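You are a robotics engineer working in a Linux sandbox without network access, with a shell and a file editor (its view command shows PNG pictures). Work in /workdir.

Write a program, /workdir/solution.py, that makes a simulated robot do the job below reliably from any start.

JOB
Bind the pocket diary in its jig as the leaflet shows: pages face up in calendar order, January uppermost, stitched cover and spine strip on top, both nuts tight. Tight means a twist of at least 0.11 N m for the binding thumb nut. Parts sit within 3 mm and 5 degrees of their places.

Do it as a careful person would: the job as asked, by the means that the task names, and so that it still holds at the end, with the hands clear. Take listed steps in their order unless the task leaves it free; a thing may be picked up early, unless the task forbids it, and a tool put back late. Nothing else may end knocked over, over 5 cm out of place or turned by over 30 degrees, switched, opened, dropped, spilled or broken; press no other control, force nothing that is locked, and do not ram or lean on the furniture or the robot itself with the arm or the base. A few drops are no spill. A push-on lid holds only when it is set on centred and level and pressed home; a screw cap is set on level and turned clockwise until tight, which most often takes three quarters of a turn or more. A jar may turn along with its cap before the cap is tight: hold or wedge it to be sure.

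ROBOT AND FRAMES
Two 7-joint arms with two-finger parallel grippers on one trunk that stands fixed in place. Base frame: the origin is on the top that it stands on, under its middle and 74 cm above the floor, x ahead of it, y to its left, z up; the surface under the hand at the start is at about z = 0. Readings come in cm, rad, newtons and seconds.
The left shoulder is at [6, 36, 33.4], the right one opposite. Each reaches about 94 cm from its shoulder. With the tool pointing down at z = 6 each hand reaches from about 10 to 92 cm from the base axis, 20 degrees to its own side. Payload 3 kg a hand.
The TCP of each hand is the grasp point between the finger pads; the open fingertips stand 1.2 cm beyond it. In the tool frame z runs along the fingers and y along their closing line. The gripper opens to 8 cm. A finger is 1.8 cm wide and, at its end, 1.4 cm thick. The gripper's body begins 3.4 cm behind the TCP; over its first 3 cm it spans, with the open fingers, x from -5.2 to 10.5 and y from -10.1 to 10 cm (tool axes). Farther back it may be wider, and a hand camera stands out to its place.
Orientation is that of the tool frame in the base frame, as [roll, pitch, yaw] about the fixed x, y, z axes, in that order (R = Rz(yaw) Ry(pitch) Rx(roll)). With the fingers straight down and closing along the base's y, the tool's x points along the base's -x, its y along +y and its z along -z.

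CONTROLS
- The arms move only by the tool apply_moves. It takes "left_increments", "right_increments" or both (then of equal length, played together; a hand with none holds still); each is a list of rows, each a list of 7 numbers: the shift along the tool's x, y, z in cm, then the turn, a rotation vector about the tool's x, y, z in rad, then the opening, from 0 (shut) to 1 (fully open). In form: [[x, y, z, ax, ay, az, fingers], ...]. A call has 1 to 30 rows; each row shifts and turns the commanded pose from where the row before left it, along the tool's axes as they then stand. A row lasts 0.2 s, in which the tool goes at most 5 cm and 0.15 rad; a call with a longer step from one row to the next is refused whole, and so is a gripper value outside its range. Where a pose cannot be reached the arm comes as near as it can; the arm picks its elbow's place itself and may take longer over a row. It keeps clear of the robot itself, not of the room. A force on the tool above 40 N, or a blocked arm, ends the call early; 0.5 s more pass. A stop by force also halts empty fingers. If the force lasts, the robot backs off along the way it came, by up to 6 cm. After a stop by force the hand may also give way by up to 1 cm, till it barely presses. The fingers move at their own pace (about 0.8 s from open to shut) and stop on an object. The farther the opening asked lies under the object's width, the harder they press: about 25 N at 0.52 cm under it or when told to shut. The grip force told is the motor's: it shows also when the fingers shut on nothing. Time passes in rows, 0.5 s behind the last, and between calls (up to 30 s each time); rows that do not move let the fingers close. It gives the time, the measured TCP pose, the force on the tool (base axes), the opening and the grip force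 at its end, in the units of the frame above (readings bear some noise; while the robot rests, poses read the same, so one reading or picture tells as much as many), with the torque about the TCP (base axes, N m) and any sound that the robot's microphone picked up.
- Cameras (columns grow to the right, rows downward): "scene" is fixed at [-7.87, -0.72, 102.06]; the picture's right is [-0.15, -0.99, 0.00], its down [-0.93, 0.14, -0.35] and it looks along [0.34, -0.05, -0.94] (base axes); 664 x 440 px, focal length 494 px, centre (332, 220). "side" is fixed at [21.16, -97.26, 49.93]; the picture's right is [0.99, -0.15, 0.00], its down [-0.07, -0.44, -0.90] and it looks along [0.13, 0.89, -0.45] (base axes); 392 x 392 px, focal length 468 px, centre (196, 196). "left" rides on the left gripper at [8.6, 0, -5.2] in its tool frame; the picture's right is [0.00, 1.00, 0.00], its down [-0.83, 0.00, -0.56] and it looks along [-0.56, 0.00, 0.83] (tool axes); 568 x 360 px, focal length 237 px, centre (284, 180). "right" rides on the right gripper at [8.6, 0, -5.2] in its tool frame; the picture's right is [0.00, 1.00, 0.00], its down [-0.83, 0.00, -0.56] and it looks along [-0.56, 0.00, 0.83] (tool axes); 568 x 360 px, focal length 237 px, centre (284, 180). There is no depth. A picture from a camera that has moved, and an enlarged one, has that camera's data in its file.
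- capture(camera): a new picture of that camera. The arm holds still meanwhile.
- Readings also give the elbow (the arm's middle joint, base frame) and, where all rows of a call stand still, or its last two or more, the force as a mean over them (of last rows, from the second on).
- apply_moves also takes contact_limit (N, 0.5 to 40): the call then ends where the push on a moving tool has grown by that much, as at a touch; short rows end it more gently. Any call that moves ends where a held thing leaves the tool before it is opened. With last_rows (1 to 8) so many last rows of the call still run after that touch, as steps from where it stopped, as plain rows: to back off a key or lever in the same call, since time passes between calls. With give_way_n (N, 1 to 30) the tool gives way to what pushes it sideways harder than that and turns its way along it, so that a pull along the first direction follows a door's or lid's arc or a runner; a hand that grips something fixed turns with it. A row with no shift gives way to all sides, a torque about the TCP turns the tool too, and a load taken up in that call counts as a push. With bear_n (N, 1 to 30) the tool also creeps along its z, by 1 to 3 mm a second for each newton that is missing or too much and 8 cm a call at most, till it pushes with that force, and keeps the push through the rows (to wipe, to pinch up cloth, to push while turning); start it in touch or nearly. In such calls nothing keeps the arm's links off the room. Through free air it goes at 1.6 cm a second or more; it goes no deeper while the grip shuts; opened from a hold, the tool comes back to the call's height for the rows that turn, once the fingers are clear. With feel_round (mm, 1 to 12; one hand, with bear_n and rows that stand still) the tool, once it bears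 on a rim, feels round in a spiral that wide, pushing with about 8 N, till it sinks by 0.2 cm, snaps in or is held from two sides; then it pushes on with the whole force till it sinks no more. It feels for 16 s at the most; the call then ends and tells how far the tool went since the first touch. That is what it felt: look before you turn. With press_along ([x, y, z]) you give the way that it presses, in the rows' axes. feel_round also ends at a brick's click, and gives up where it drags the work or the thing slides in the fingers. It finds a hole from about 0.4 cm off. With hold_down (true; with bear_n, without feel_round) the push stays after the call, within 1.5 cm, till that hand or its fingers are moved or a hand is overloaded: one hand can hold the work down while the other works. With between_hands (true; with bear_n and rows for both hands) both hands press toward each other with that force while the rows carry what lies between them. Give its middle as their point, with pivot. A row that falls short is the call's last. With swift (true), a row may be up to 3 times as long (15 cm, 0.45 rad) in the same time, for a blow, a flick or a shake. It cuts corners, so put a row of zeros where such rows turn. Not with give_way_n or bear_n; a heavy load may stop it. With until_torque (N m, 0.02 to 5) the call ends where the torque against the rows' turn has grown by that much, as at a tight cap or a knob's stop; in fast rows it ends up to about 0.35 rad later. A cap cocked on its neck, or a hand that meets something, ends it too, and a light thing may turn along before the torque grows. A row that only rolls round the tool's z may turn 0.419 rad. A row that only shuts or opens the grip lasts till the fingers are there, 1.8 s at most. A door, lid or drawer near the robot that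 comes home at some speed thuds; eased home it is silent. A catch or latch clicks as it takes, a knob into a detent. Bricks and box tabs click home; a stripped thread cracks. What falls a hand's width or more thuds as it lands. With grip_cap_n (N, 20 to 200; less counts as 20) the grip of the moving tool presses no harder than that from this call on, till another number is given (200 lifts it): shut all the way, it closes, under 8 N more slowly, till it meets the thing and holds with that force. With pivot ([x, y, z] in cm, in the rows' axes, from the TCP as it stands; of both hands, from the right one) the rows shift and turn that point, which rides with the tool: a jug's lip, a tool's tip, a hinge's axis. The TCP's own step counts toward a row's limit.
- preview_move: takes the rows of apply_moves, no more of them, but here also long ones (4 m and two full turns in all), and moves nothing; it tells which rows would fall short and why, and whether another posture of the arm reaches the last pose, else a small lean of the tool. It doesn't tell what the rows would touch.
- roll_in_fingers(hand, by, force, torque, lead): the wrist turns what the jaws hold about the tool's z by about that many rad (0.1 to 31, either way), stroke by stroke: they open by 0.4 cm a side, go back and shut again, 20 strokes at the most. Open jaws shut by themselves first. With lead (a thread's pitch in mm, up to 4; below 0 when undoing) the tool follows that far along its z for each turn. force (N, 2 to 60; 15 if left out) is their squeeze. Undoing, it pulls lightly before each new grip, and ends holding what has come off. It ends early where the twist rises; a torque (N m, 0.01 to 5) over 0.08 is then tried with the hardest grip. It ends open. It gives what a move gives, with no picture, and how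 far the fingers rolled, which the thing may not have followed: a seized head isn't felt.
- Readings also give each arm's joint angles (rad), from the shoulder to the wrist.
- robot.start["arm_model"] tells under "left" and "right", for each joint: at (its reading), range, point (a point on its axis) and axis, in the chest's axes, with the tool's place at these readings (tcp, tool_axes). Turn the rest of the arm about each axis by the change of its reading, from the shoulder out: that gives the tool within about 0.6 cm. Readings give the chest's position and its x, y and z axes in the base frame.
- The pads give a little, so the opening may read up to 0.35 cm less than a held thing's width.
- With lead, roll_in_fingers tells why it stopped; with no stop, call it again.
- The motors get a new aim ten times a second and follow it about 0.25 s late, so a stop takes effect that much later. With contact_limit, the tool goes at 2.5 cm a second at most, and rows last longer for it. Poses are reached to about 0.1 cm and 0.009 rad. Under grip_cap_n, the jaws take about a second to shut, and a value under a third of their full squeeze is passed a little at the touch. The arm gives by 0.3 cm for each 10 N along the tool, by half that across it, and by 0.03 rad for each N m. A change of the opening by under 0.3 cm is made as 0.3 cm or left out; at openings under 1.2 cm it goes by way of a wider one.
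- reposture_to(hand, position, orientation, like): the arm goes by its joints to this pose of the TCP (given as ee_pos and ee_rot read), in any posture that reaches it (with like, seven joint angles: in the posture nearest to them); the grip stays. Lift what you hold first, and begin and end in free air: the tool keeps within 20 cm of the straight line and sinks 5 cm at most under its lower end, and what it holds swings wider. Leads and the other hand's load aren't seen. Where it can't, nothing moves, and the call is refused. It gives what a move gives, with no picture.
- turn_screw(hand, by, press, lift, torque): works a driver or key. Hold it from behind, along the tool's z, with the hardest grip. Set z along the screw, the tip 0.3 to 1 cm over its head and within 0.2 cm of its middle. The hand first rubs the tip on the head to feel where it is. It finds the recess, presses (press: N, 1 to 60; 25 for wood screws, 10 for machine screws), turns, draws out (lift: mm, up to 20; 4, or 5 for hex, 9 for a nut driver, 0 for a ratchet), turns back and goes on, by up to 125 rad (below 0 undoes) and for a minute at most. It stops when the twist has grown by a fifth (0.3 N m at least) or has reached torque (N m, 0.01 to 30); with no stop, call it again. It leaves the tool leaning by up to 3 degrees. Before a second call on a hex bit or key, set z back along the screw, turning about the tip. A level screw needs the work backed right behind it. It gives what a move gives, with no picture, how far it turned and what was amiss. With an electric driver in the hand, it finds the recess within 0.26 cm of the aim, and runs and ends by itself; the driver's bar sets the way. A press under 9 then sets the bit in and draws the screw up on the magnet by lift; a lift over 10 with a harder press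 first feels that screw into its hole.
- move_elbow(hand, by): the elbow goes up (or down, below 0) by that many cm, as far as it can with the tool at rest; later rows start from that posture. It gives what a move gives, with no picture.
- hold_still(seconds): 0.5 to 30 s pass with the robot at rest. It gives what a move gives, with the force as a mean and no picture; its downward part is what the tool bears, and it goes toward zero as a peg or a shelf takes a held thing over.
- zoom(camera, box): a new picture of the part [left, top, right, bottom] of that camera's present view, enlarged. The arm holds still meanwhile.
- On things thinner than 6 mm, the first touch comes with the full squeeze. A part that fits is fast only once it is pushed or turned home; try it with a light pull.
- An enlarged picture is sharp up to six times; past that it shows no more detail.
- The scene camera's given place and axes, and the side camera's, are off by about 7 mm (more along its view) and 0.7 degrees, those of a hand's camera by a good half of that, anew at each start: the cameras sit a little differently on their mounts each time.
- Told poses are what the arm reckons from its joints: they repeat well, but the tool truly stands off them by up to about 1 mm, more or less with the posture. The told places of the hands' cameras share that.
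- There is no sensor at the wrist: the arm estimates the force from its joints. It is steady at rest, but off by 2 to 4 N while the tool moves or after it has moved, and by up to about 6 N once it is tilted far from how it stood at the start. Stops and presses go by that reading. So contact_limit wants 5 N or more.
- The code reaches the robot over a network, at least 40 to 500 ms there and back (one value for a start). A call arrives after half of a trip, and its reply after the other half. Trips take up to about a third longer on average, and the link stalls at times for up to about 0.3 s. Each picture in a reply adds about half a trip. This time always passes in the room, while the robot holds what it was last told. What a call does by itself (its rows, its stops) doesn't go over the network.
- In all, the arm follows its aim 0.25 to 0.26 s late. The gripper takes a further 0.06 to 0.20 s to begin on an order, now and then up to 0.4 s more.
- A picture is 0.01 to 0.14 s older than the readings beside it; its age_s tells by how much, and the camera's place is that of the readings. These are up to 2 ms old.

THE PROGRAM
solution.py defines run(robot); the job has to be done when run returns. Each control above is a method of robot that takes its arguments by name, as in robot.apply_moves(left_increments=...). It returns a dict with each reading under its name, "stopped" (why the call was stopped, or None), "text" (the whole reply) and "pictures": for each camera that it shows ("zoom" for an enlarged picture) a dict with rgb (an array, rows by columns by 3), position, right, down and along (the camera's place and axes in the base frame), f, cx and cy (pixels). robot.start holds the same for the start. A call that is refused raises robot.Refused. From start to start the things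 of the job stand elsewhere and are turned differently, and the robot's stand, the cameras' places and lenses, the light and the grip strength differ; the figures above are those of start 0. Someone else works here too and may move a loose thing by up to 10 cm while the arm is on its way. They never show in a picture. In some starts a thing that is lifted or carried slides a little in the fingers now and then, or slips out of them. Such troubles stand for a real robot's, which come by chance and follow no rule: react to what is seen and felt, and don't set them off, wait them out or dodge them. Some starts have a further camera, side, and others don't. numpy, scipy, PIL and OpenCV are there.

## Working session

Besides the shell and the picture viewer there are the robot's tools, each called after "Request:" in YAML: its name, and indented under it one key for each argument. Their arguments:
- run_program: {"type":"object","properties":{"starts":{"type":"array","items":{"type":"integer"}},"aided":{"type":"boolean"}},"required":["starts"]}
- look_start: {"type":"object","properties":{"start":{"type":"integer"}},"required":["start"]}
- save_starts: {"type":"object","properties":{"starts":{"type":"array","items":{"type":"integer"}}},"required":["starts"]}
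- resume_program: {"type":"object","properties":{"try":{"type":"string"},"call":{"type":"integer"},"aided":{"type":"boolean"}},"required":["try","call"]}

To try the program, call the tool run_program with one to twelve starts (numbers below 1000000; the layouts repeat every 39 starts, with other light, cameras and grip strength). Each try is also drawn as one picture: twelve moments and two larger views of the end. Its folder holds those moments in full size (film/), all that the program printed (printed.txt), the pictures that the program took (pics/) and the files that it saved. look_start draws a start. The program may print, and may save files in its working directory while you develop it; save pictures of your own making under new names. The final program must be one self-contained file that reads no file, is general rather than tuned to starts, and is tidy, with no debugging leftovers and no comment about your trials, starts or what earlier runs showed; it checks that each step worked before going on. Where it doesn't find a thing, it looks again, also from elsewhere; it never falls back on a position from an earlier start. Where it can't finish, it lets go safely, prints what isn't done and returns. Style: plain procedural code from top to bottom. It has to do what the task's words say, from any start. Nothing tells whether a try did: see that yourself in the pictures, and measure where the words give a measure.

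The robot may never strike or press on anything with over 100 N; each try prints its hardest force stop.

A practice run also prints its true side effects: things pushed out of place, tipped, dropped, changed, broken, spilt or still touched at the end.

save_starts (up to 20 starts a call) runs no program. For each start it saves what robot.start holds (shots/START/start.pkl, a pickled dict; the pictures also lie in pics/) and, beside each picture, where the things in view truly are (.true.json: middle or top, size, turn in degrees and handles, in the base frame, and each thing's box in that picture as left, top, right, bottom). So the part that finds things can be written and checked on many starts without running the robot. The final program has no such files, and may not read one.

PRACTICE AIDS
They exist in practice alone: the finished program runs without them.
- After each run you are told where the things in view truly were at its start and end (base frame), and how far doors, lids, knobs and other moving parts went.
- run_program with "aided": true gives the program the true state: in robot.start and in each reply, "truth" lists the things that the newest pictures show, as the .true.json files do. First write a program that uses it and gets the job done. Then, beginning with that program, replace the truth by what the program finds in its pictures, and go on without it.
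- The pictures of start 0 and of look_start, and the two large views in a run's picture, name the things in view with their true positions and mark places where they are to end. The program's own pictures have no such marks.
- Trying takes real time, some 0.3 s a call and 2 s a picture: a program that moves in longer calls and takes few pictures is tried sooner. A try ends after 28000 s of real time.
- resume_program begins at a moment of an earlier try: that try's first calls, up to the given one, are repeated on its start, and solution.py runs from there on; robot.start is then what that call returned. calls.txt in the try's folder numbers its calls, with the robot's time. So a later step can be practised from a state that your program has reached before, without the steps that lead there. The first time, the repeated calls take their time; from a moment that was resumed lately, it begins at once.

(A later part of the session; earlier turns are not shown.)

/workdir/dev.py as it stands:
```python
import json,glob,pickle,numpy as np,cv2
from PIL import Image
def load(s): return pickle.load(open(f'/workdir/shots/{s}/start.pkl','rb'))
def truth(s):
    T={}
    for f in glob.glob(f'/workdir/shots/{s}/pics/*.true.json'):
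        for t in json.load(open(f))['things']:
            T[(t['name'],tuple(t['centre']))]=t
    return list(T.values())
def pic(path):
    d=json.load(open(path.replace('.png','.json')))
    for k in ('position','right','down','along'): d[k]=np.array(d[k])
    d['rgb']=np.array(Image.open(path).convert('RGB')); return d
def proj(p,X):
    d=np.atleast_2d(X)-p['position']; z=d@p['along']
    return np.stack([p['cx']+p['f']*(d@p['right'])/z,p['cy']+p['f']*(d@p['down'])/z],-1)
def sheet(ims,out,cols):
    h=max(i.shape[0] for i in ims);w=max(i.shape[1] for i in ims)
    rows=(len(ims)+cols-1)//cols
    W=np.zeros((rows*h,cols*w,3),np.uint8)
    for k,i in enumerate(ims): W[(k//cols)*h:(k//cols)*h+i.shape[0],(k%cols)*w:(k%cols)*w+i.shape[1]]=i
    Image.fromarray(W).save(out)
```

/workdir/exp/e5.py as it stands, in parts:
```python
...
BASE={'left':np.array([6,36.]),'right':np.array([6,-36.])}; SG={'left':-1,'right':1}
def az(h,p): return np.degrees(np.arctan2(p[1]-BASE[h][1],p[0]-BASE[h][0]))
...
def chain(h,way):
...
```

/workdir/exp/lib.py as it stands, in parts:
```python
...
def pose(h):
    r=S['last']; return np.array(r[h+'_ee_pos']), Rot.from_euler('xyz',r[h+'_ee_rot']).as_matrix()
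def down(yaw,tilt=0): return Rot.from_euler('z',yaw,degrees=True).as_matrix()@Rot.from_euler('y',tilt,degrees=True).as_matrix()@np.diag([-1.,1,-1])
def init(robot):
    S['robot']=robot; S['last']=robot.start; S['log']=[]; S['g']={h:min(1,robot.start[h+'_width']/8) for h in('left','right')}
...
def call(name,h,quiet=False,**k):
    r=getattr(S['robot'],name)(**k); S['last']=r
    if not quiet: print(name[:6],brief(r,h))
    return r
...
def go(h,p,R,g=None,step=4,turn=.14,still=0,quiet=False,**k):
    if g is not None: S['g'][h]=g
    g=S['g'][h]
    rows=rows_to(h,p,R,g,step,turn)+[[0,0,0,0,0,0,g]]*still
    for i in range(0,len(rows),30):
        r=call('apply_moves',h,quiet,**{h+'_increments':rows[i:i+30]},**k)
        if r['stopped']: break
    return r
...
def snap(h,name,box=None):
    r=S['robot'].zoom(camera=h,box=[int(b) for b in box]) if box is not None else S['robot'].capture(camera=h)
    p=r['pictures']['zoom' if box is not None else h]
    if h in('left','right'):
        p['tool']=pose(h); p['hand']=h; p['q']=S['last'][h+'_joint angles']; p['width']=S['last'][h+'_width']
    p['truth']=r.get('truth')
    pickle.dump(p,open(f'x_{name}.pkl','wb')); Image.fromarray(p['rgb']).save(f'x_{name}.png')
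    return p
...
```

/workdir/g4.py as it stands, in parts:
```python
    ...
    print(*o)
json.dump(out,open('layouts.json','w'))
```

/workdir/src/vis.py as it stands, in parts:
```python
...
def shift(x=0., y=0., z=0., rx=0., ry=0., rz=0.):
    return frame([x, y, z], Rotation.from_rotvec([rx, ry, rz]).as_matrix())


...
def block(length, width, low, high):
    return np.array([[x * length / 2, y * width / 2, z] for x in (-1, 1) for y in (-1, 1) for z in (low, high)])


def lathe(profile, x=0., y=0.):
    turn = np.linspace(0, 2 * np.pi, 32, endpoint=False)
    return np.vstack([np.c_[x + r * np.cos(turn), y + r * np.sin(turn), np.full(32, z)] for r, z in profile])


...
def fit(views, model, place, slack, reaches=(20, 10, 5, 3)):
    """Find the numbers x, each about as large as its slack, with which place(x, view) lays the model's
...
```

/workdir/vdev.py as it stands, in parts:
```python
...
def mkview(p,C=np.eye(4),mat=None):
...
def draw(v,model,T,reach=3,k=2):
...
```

View /workdir/view/a.png

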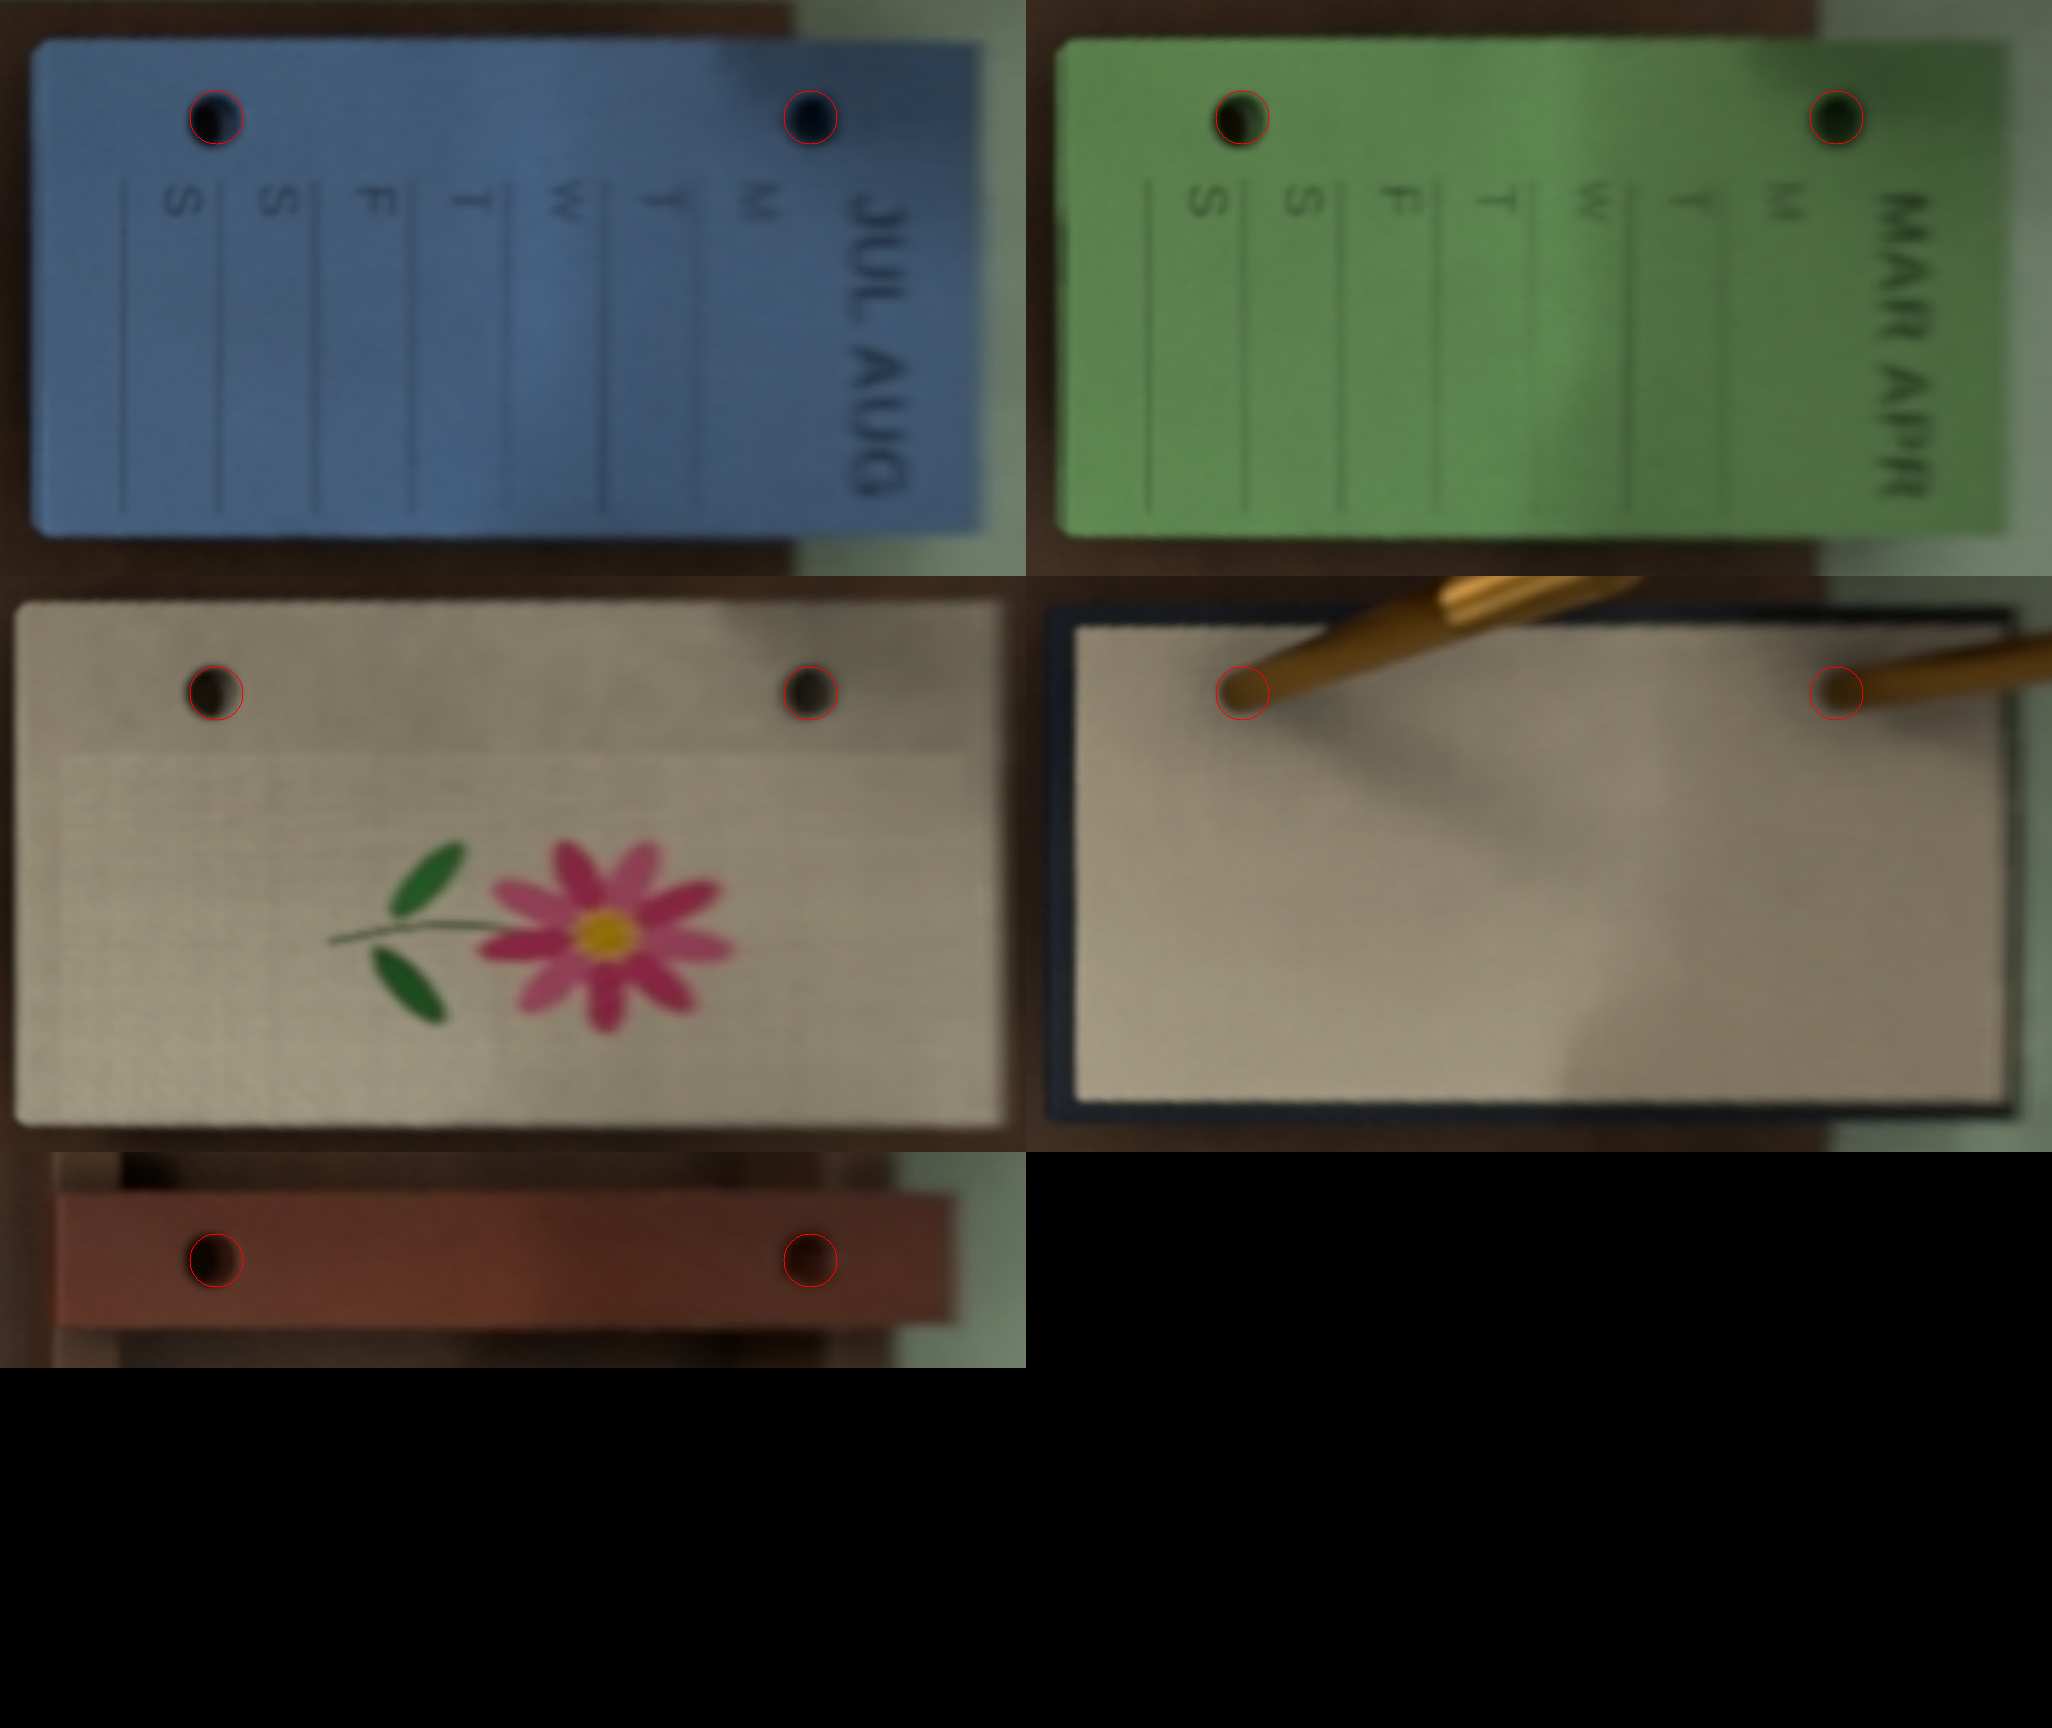

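```bash
cd /workdir; cat > t2.py <<'E'
from vdev import *
r=pickle.load(open('runs/004_start0/x_nutz.pkl','rb')); print(r.keys(), r['pictures'].keys()); p=r['pictures']['zoom']; print(p['position'],p['f'])
r0=pickle.load(open('runs/004_start0/x_nut.pkl','rb')); print(r0['pictures'].keys())
# right camera from the jig in the physics runs
J0=shift(31.6,-5,0)
JIG=[(block(16.94,11.94,0,.88),'wood')]+[(lathe([(.35,1),(.35,1.1)],a*7.4,b*4.8),'steel') for a in(-1,1) for b in(-1,1)]
V=[mkview(f'runs/011_start0/x_{n}.pkl') for n in('purple5','spine5','n3','purple3','spine3')]
def pl(x,v): return inv(v['told']@shift(*x[:6]))@J0@shift(x[6],x[7],0,0,0,x[8])
x,sh=fit(V,JIG,pl,np.array([.3]*3+[.01]*3+[.1,.1,.01])); print(x,sh); C=shift(*x[:6]); np.save('CR0.npy',C)
mat=V[0]['mat']
NUT=lathe([(.8,0),(.88,.08),(.88,.92),(.8,1),(.6,1.14),(.3,1.23),(.01,1.25)])
out=[]
for v,pose in[(mkview(p,C,mat),shift(47.4,-21.9,0)),(mkview(p,C,mat),shift(38.3,-49.5,0)),(mkview('runs/011_start0/x_n0.pkl',C,mat),shift(47.4,-21.9,0)),(mkview('runs/011_start0/x_n2.pkl',C,mat),None),(mkview('runs/016_start0/x_z.pkl',C,mat),shift(28.3,-3.1,6))]:
    if pose is None: pose=shift(*v['tool'][:2,3],v['tool'][2,3]-1.38)
    def pl(x,v): return inv(v['camera'])@pose@shift(*x[:3],x[3],x[4])@np.diag([1+x[5],1+x[5],1+x[6],1])
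    x,sh=fit([v],[(NUT,'nut')],pl,np.array([.5,.5,0,0,0,.1,.1]),(40,20,10,5,3)); print(x,sh)
    if sh>0: out.append(draw(v,[(NUT,'nut')],pl(x,v)))
sheet(out,'view/a.png',2)
E
python t2.py
```

```text
dict_keys(['stopped', 'text', '4.00 times; it has an f, cx and cy of its own', 'truth', 'pictures']) dict_keys(['zoom'])
[ 29.54 -49.51   9.29] 947.5
dict_keys(['right'])
[ 0.155 -0.176  0.304  0.002  0.    -0.    -0.059 -0.014  0.002] 0.8330227735601062
[0. 0. 0. 0. 0. 0. 0.] 0.0
[ 0.139 -0.072 -0.    -0.     0.     0.026 -0.168] 0.7801307462766387
[ 0.095 -0.062 -0.     0.     0.    -0.025 -0.049] 1.0
[ 0.017 -0.006 -0.     0.     0.    -0.017 -0.018] 0.9230769230769231
[ 0.043  0.021 -0.    -0.     0.    -0.013 -0.127] 0.49496428860731373
```

View /workdir/view/a.png

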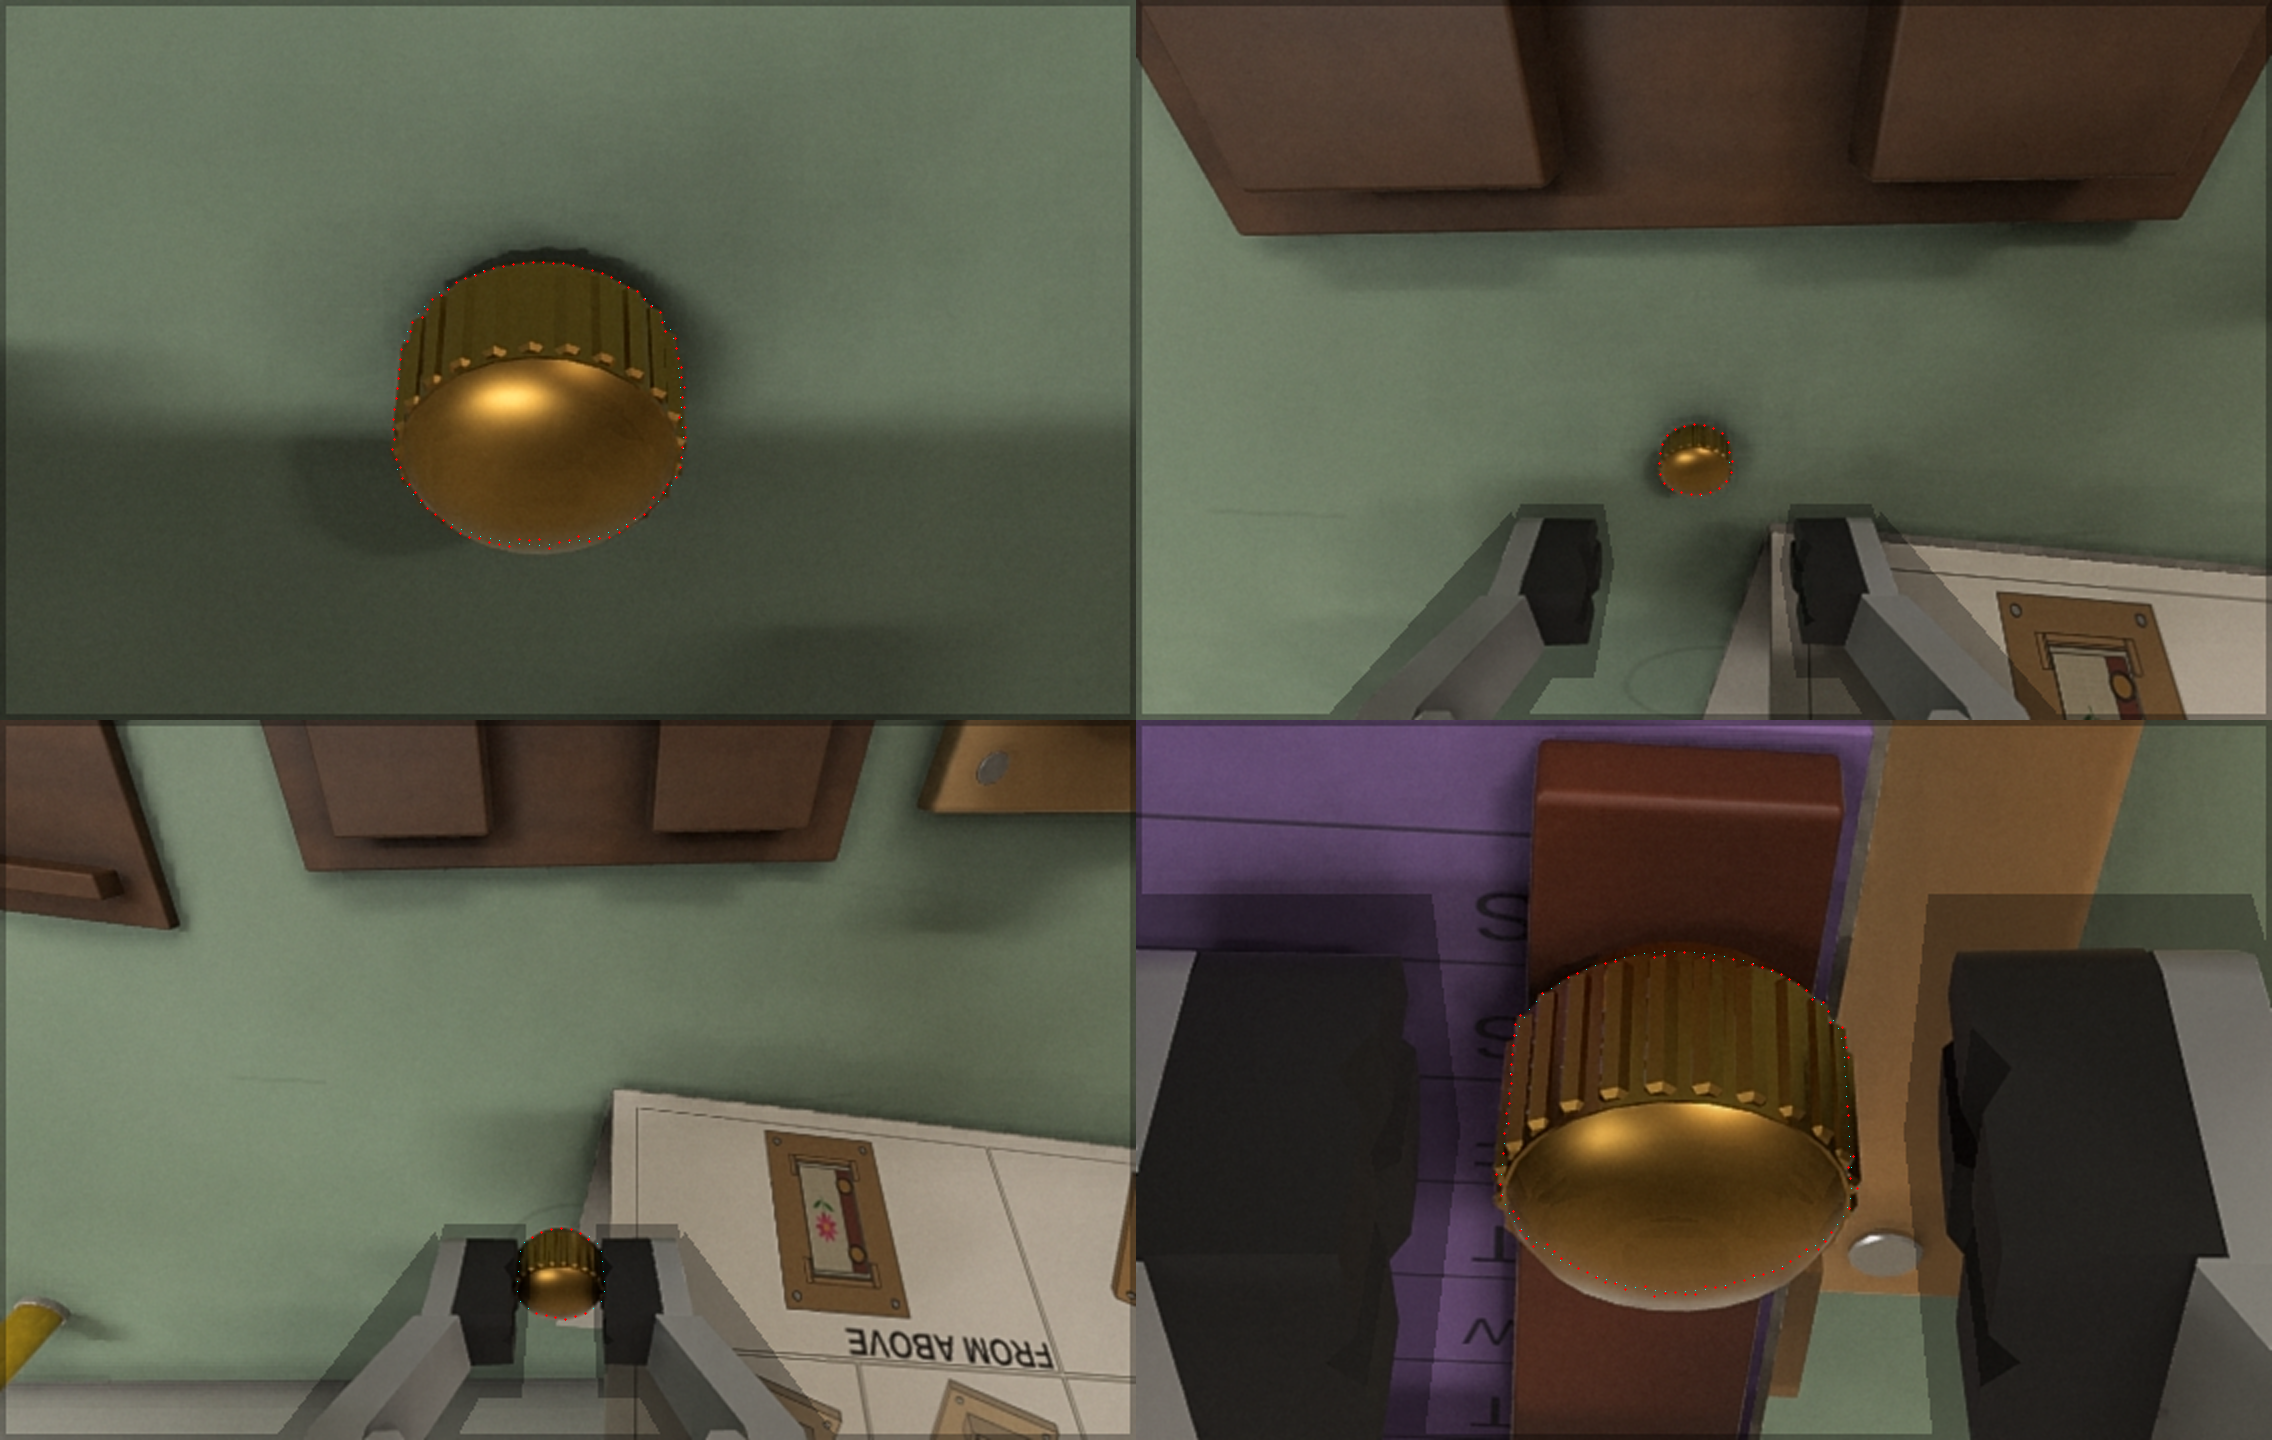

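```bash
cd /workdir; sed -n '2,/^def run/p' exp/e5.py | sed '$d' > exp/e5a.py; cat > exp/e9.py <<'E'
HARD=[(1,'purp',[22.1,-38.6,2.2],2),(4,'bind',[9.4,-23.1,.6],0),(6,'bind',[16.9,-33.8,.6],0),(14,'oran',[10.1,22.3,2.2],7),(14,'bind',[11.2,-24.1,.6],0),(20,'bind',[6.2,-22.6,.6],0),(23,'bind',[2.4,-21.4,.6],0),(18,'bind',[20.1,-28.3,.6],0)]
def run(robot):
    init(robot)
    h='left'
    for tilt in(0,40,48,55,-12,-18,-24):
        go(h,[40,46,8],down(0,tilt),g=.4,quiet=True); go(h,[40,46,4.5],down(0,tilt),quiet=True)
        go(h,[40,46,.5],down(0,tilt),step=.2,contact_limit=6); print(tilt,'finger corner',1.2*np.cos(np.radians(tilt))+.9*abs(np.sin(np.radians(tilt))))
        if tilt in(55,-24): snap('scene','t%d'%tilt)
    go(h,[40,46,20],down(0))
    for h in('left','right'):
        sg=-SG[h]
        r=call('reposture_to',h,hand=h,position=[19,sg*84,36],orientation=[float(v) for v in Rot.from_matrix(down(sg*75)).as_euler('xyz')],like=[-1.3,0,0,2.1,0,1.1,0])
    for s,n,c,y in HARD:
        out=[]
        for h in('left','right'):
            own=np.linalg.norm(np.array(c[:2])-BASE[h])<30
            near=min(BASE,key=lambda k:np.linalg.norm(np.array(c[:2])-BASE[k])); a=az(near,c)
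            for tilt in((40,48,55) if own else(-10,-18,48)):
                ok=[]
                for yaw,off in([(a+(180 if tilt<0 else 0)+d,0) for d in range(-60,61,15)] if n=='bind' else[(y+(180 if tilt<0 else 0),o) for o in(0,2,3.8)]):
                    z=c[2]+.8; R=down(yaw,tilt); P=np.array(c[:2]+[z])+off*np.array([np.cos(np.radians(y)),np.sin(np.radians(y)),0]); up=P-R[:,2]*3
                    away=np.array([np.cos(np.radians(a)),np.sin(np.radians(a))]) if n=='bind' else np.array([1,0])
                    o=up[:2]+away*8; o2=np.array([max(o[0]+8,30),o[1]])
                    t=chain(h,[[*o2,12,yaw,tilt],[*o,8,yaw,tilt],[*up,yaw,tilt],[*P,yaw,tilt]])
                    if 'every row' in t: ok.append((int(yaw),off) if off else int(yaw))
                    last=t
                out.append(f'{h[0]}{tilt}:{ok}' if ok else '')
        print(s,n,c,*[o for o in out if o])
E
cat exp/lib.py exp/e5a.py exp/e9.py > solution.py
```

```text
(no output)
```

Request:
run_program:
  starts: [0]
  aided: true

```text
start 0: the program ran to its end; ended at 163 s after 386 calls; force stops 0; side effects: none; picture: runs/018_start0/film.png
truly, at the start (base frame, cm): back cover middle [37.4, 14.1, 4.1], turned -80.0 degrees; purple page block middle [22.3, -26.4, 2.2], turned -89.0 degrees; orange page block middle [22.2, 20.5, 2.2], turned -80.0 degrees; blue page block middle [35.9, -17.2, 2.2], turned -89.0 degrees; yellow page block middle [23.9, 11.6, 2.2], turned -80.0 degrees; green page block middle [36.1, -26.2, 2.2], turned -89.0 degrees; pink page block middle [35.8, 23.0, 2.2], turned -80.0 degrees; stitched front cover middle [22.1, -17.4, 2.2], turned -89.0 degrees; spine strip middle [37.3, -37.5, 1.8], turned -97.0 degrees; binding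 thumb nut middle [47.4, -21.9, 0.6], turned -172.0 degrees; binding thumb nut middle [38.3, -49.5, 0.6], turned -27.0 degrees; strip rest middle [32.3, -36.9, 0.8], turned -97.0 degrees; leaflet middle [63.0, -0.4, 13.3], turned -98.0 degrees; gathering board middle [29.1, -21.8, 1.0], turned -89.0 degrees; cotton reel middle [67.6, -55.0, 2.8], turned -90.0 degrees; cotton reel middle [62.6, -62.0, 2.8], turned -90.0 degrees
truly, at the end (base frame, cm): back cover middle [37.4, 14.1, 4.1], turned -80.0 degrees; purple page block middle [22.3, -26.4, 2.2], turned -89.0 degrees; orange page block middle [22.2, 20.5, 2.2], turned -80.0 degrees; blue page block middle [35.9, -17.2, 2.2], turned -89.0 degrees; yellow page block middle [23.9, 11.6, 2.2], turned -80.0 degrees; green page block middle [36.1, -26.2, 2.2], turned -89.0 degrees; pink page block middle [35.8, 23.0, 2.2], turned -80.0 degrees; stitched front cover middle [22.1, -17.4, 2.2], turned -89.0 degrees; spine strip middle [37.3, -37.5, 1.8], turned -97.0 degrees; binding thumb nut middle [47.4, -21.9, 0.6], turned -172.0 degrees; binding thumb nut middle [38.3, -49.5, 0.6], turned -27.0 degrees
ft p=[39.97 46.04  1.38] e=[ -0.02 -11.92   0.09] F=[0.8, 0.4, 1.5] T=[0.08, 0.15, -0.07] w=3.19 gf=0.0 ["stopped in row 19 (left hand): the force on the tool changed by as much as was asked; the commanded pose now lies on the row's line, as far along as the tool got"] stopped in row 19 (left hand): the force on the tool changed by as much as was asked; the commanded pose now lies on the row's line, as far along as the tool got
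-12 finger corner 1.3608976426165502
apply_ t=45.2 left p=[40.06 46.02  1.43] e=[ -0.21 -17.88  -0.09] F=[0.7, 1.9, 1.8] T=[-0.12, 0.03, -0.13] w=3.19 gf=0.1 ["stopped in row 19 (left hand): the force on the tool changed by as much as was asked; the commanded pose now lies on the row's line, as far along as the tool got"] stopped in row 19 (left hand): the force on the tool changed by as much as was asked; the commanded pose now lies on the row's line, as far along as the tool got
-18 finger corner 1.419383114491637
apply_ t=52.0 left p=[39.94 46.    1.48] e=[ -0.09 -24.01   0.03] F=[0.8, 1.5, 0.5] T=[-0.06, 0.18, -0.1] w=3.19 gf=0.0 ["stopped in row 19 (left hand): the force on the tool changed by as much as was asked; the commanded pose now lies on the row's line, as far along as the tool got"] stopped in row 19 (left hand): the force on the tool changed by as much as was asked; the commanded pose now lies on the row's line, as far along as the tool got
-24 finger corner 1.4623175279393412
apply_ t=55.4 left p=[39.99 46.06 20.06] e=[ 0.32  0.23 -0.09] F=[1.2, 1.0, -1.3] T=[-0.1, 0.13, -0.11] w=3.19 gf=0.1 [] 
repost t=57.6 left p=[18.91 84.05 36.  ] e=[-0.21 -0.11 75.09] F=[1.4, 0.2, 0.9] T=[0.01, 0.05, -0.11] w=3.19 gf=0.0 [] 
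repost t=61.5 right p=[ 19.03 -84.03  36.03] e=[ -0.21  -0.11 -74.98] F=[0.7, 0.7, 1.1] T=[-0.11, 0.09, -0.01] w=8.0 gf=0.0 [] 
1 purp [22.1, -38.6, 2.2] r40:[2, (2, 2), (2, 3.8)] r48:[2, (2, 2), (2, 3.8)] r55:[2, (2, 2), (2, 3.8)]
4 bind [9.4, -23.1, 0.6] l48:[30, 45, 90, 105] r48:[30, 45, 60, 75, 90, 105] r55:[30, 45, 60, 75, 90]
6 bind [16.9, -33.8, 0.6]
14 oran [10.1, 22.3, 2.2]
14 bind [11.2, -24.1, 0.6] r48:[21, 66, 111] r55:[21, 36, 51, 66, 81, 96]
20 bind [6.2, -22.6, 0.6] l48:[44] r48:[44, 59, 89] r55:[44, 59]
23 bind [2.4, -21.4, 0.6]
18 bind [20.1, -28.3, 0.6] l-10:[163, 178, 193, 208, 223, 238, 253] l-18:[163, 178, 193, 208, 223, 238, 253] l48:[-1, 13, 28, 43, 73, 88] r40:[-31, -16, -1, 13, 28, 43, 58, 73, 88] r48:[-31, -16, -1, 13, 28, 43, 58, 73, 88] r55:[-31, -16, -1, 13, 28, 43, 58, 73, 88]
```

```bash
cd /workdir; cut -c1-170 runs/018_start0/printed.txt
```

```text
apply_ t=8.7 left p=[40.06 45.91  1.22] e=[0.02 0.   0.03] F=[1.6, 1.2, 0.7] T=[0.0, 0.18, -0.04] w=3.19 gf=0.0 ["stopped in row 20 (left hand): the force on the tool cha
0 finger corner 1.2
apply_ t=16.0 left p=[39.93 46.02  1.49] e=[-9.000e-02  3.976e+01 -3.000e-02] F=[1.4, -0.2, -0.2] T=[0.2, 0.11, -0.05] w=3.19 gf=0.1 ["stopped in row 18 (left hand): the 
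40 finger corner 1.497762180460659
apply_ t=22.7 left p=[39.96 46.04  1.46] e=[-2.100e-01  4.819e+01 -2.000e-02] F=[1.5, 1.4, -0.1] T=[-0.01, -0.01, 0.08] w=3.19 gf=0.0 ["stopped in row 18 (left hand): the
48 finger corner 1.4717870705602847
apply_ t=28.9 left p=[40.06 46.05  1.62] e=[ 0.38 54.77  0.49] F=[0.2, 1.5, -1.8] T=[0.12, 0.13, 0.1] w=3.19 gf=0.0 ["stopped in row 17 (left hand): the force on the tool
55 finger corner 1.425528563481348
apply_ t=38.5 left p=[39.97 46.04  1.38] e=[ -0.02 -11.92   0.09] F=[0.8, 0.4, 1.5] T=[0.08, 0.15, -0.07] w=3.19 gf=0.0 ["stopped in row 19 (left hand): the force on the 
-12 finger corner 1.3608976426165502
apply_ t=45.2 left p=[40.06 46.02  1.43] e=[ -0.21 -17.88  -0.09] F=[0.7, 1.9, 1.8] T=[-0.12, 0.03, -0.13] w=3.19 gf=0.1 ["stopped in row 19 (left hand): the force on the
-18 finger corner 1.419383114491637
apply_ t=52.0 left p=[39.94 46.    1.48] e=[ -0.09 -24.01   0.03] F=[0.8, 1.5, 0.5] T=[-0.06, 0.18, -0.1] w=3.19 gf=0.0 ["stopped in row 19 (left hand): the force on the 
-24 finger corner 1.4623175279393412
apply_ t=55.4 left p=[39.99 46.06 20.06] e=[ 0.32  0.23 -0.09] F=[1.2, 1.0, -1.3] T=[-0.1, 0.13, -0.11] w=3.19 gf=0.1 [] 
repost t=57.6 left p=[18.91 84.05 36.  ] e=[-0.21 -0.11 75.09] F=[1.4, 0.2, 0.9] T=[0.01, 0.05, -0.11] w=3.19 gf=0.0 [] 
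repost t=61.5 right p=[ 19.03 -84.03  36.03] e=[ -0.21  -0.11 -74.98] F=[0.7, 0.7, 1.1] T=[-0.11, 0.09, -0.01] w=8.0 gf=0.0 [] 
1 purp [22.1, -38.6, 2.2] r40:[2, (2, 2), (2, 3.8)] r48:[2, (2, 2), (2, 3.8)] r55:[2, (2, 2), (2, 3.8)]
4 bind [9.4, -23.1, 0.6] l48:[30, 45, 90, 105] r48:[30, 45, 60, 75, 90, 105] r55:[30, 45, 60, 75, 90]
6 bind [16.9, -33.8, 0.6]
14 oran [10.1, 22.3, 2.2]
14 bind [11.2, -24.1, 0.6] r48:[21, 66, 111] r55:[21, 36, 51, 66, 81, 96]
20 bind [6.2, -22.6, 0.6] l48:[44] r48:[44, 59, 89] r55:[44, 59]
23 bind [2.4, -21.4, 0.6]
18 bind [20.1, -28.3, 0.6] l-10:[163, 178, 193, 208, 223, 238, 253] l-18:[163, 178, 193, 208, 223, 238, 253] l48:[-1, 13, 28, 43, 73, 88] r40:[-31, -16, -1, 13, 28, 43, 5
```

```bash
cd /workdir; cat > t3.py <<'E'
from dev import *
L=json.load(open('layouts.json'))
print(type(L), (L[6] if isinstance(L,list) else L['6']).keys() if isinstance((L[6] if isinstance(L,list) else L['6']),dict) else '')
ims=[]
for s in(6,14,23,1,38,34):
    im=np.full((560,700,3),235,np.uint8); k=5
    def P(x,y): return (int(350-y*k),int(460-x*k))
    for b in(36,-36): cv2.circle(im,P(6,b),int(6.5*k),(90,90,90),-1)
    cv2.circle(im,P(0,0),5*k,(40,40,40),-1)
    l=L[s] if isinstance(L,list) else L[str(s)]
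    th=l['things'] if isinstance(l,dict) and 'things' in l else truth(s)
    for t in sorted(truth(s),key=lambda t:-t['size'][0]*t['size'][1]):
        a=np.radians(t['yaw']); R=np.array([[np.cos(a),-np.sin(a)],[np.sin(a),np.cos(a)]])
        c=np.array([[-1,-1],[1,-1],[1,1],[-1,1]])*t['size'][:2]/2@R.T+t['centre'][:2]
        cv2.polylines(im,[np.array([P(*v) for v in c])],True,(200,0,0) if 'nut' in t['name'] else(0,0,0),2 if 'nut' in t['name'] else 1)
    cv2.putText(im,str(s),(10,30),0,1,(0,0,0),2); ims.append(im)
sheet(ims,'view/a.png',3)
E
python t3.py
```

```text
<class 'dict'> dict_keys(['jig', 'things'])
```

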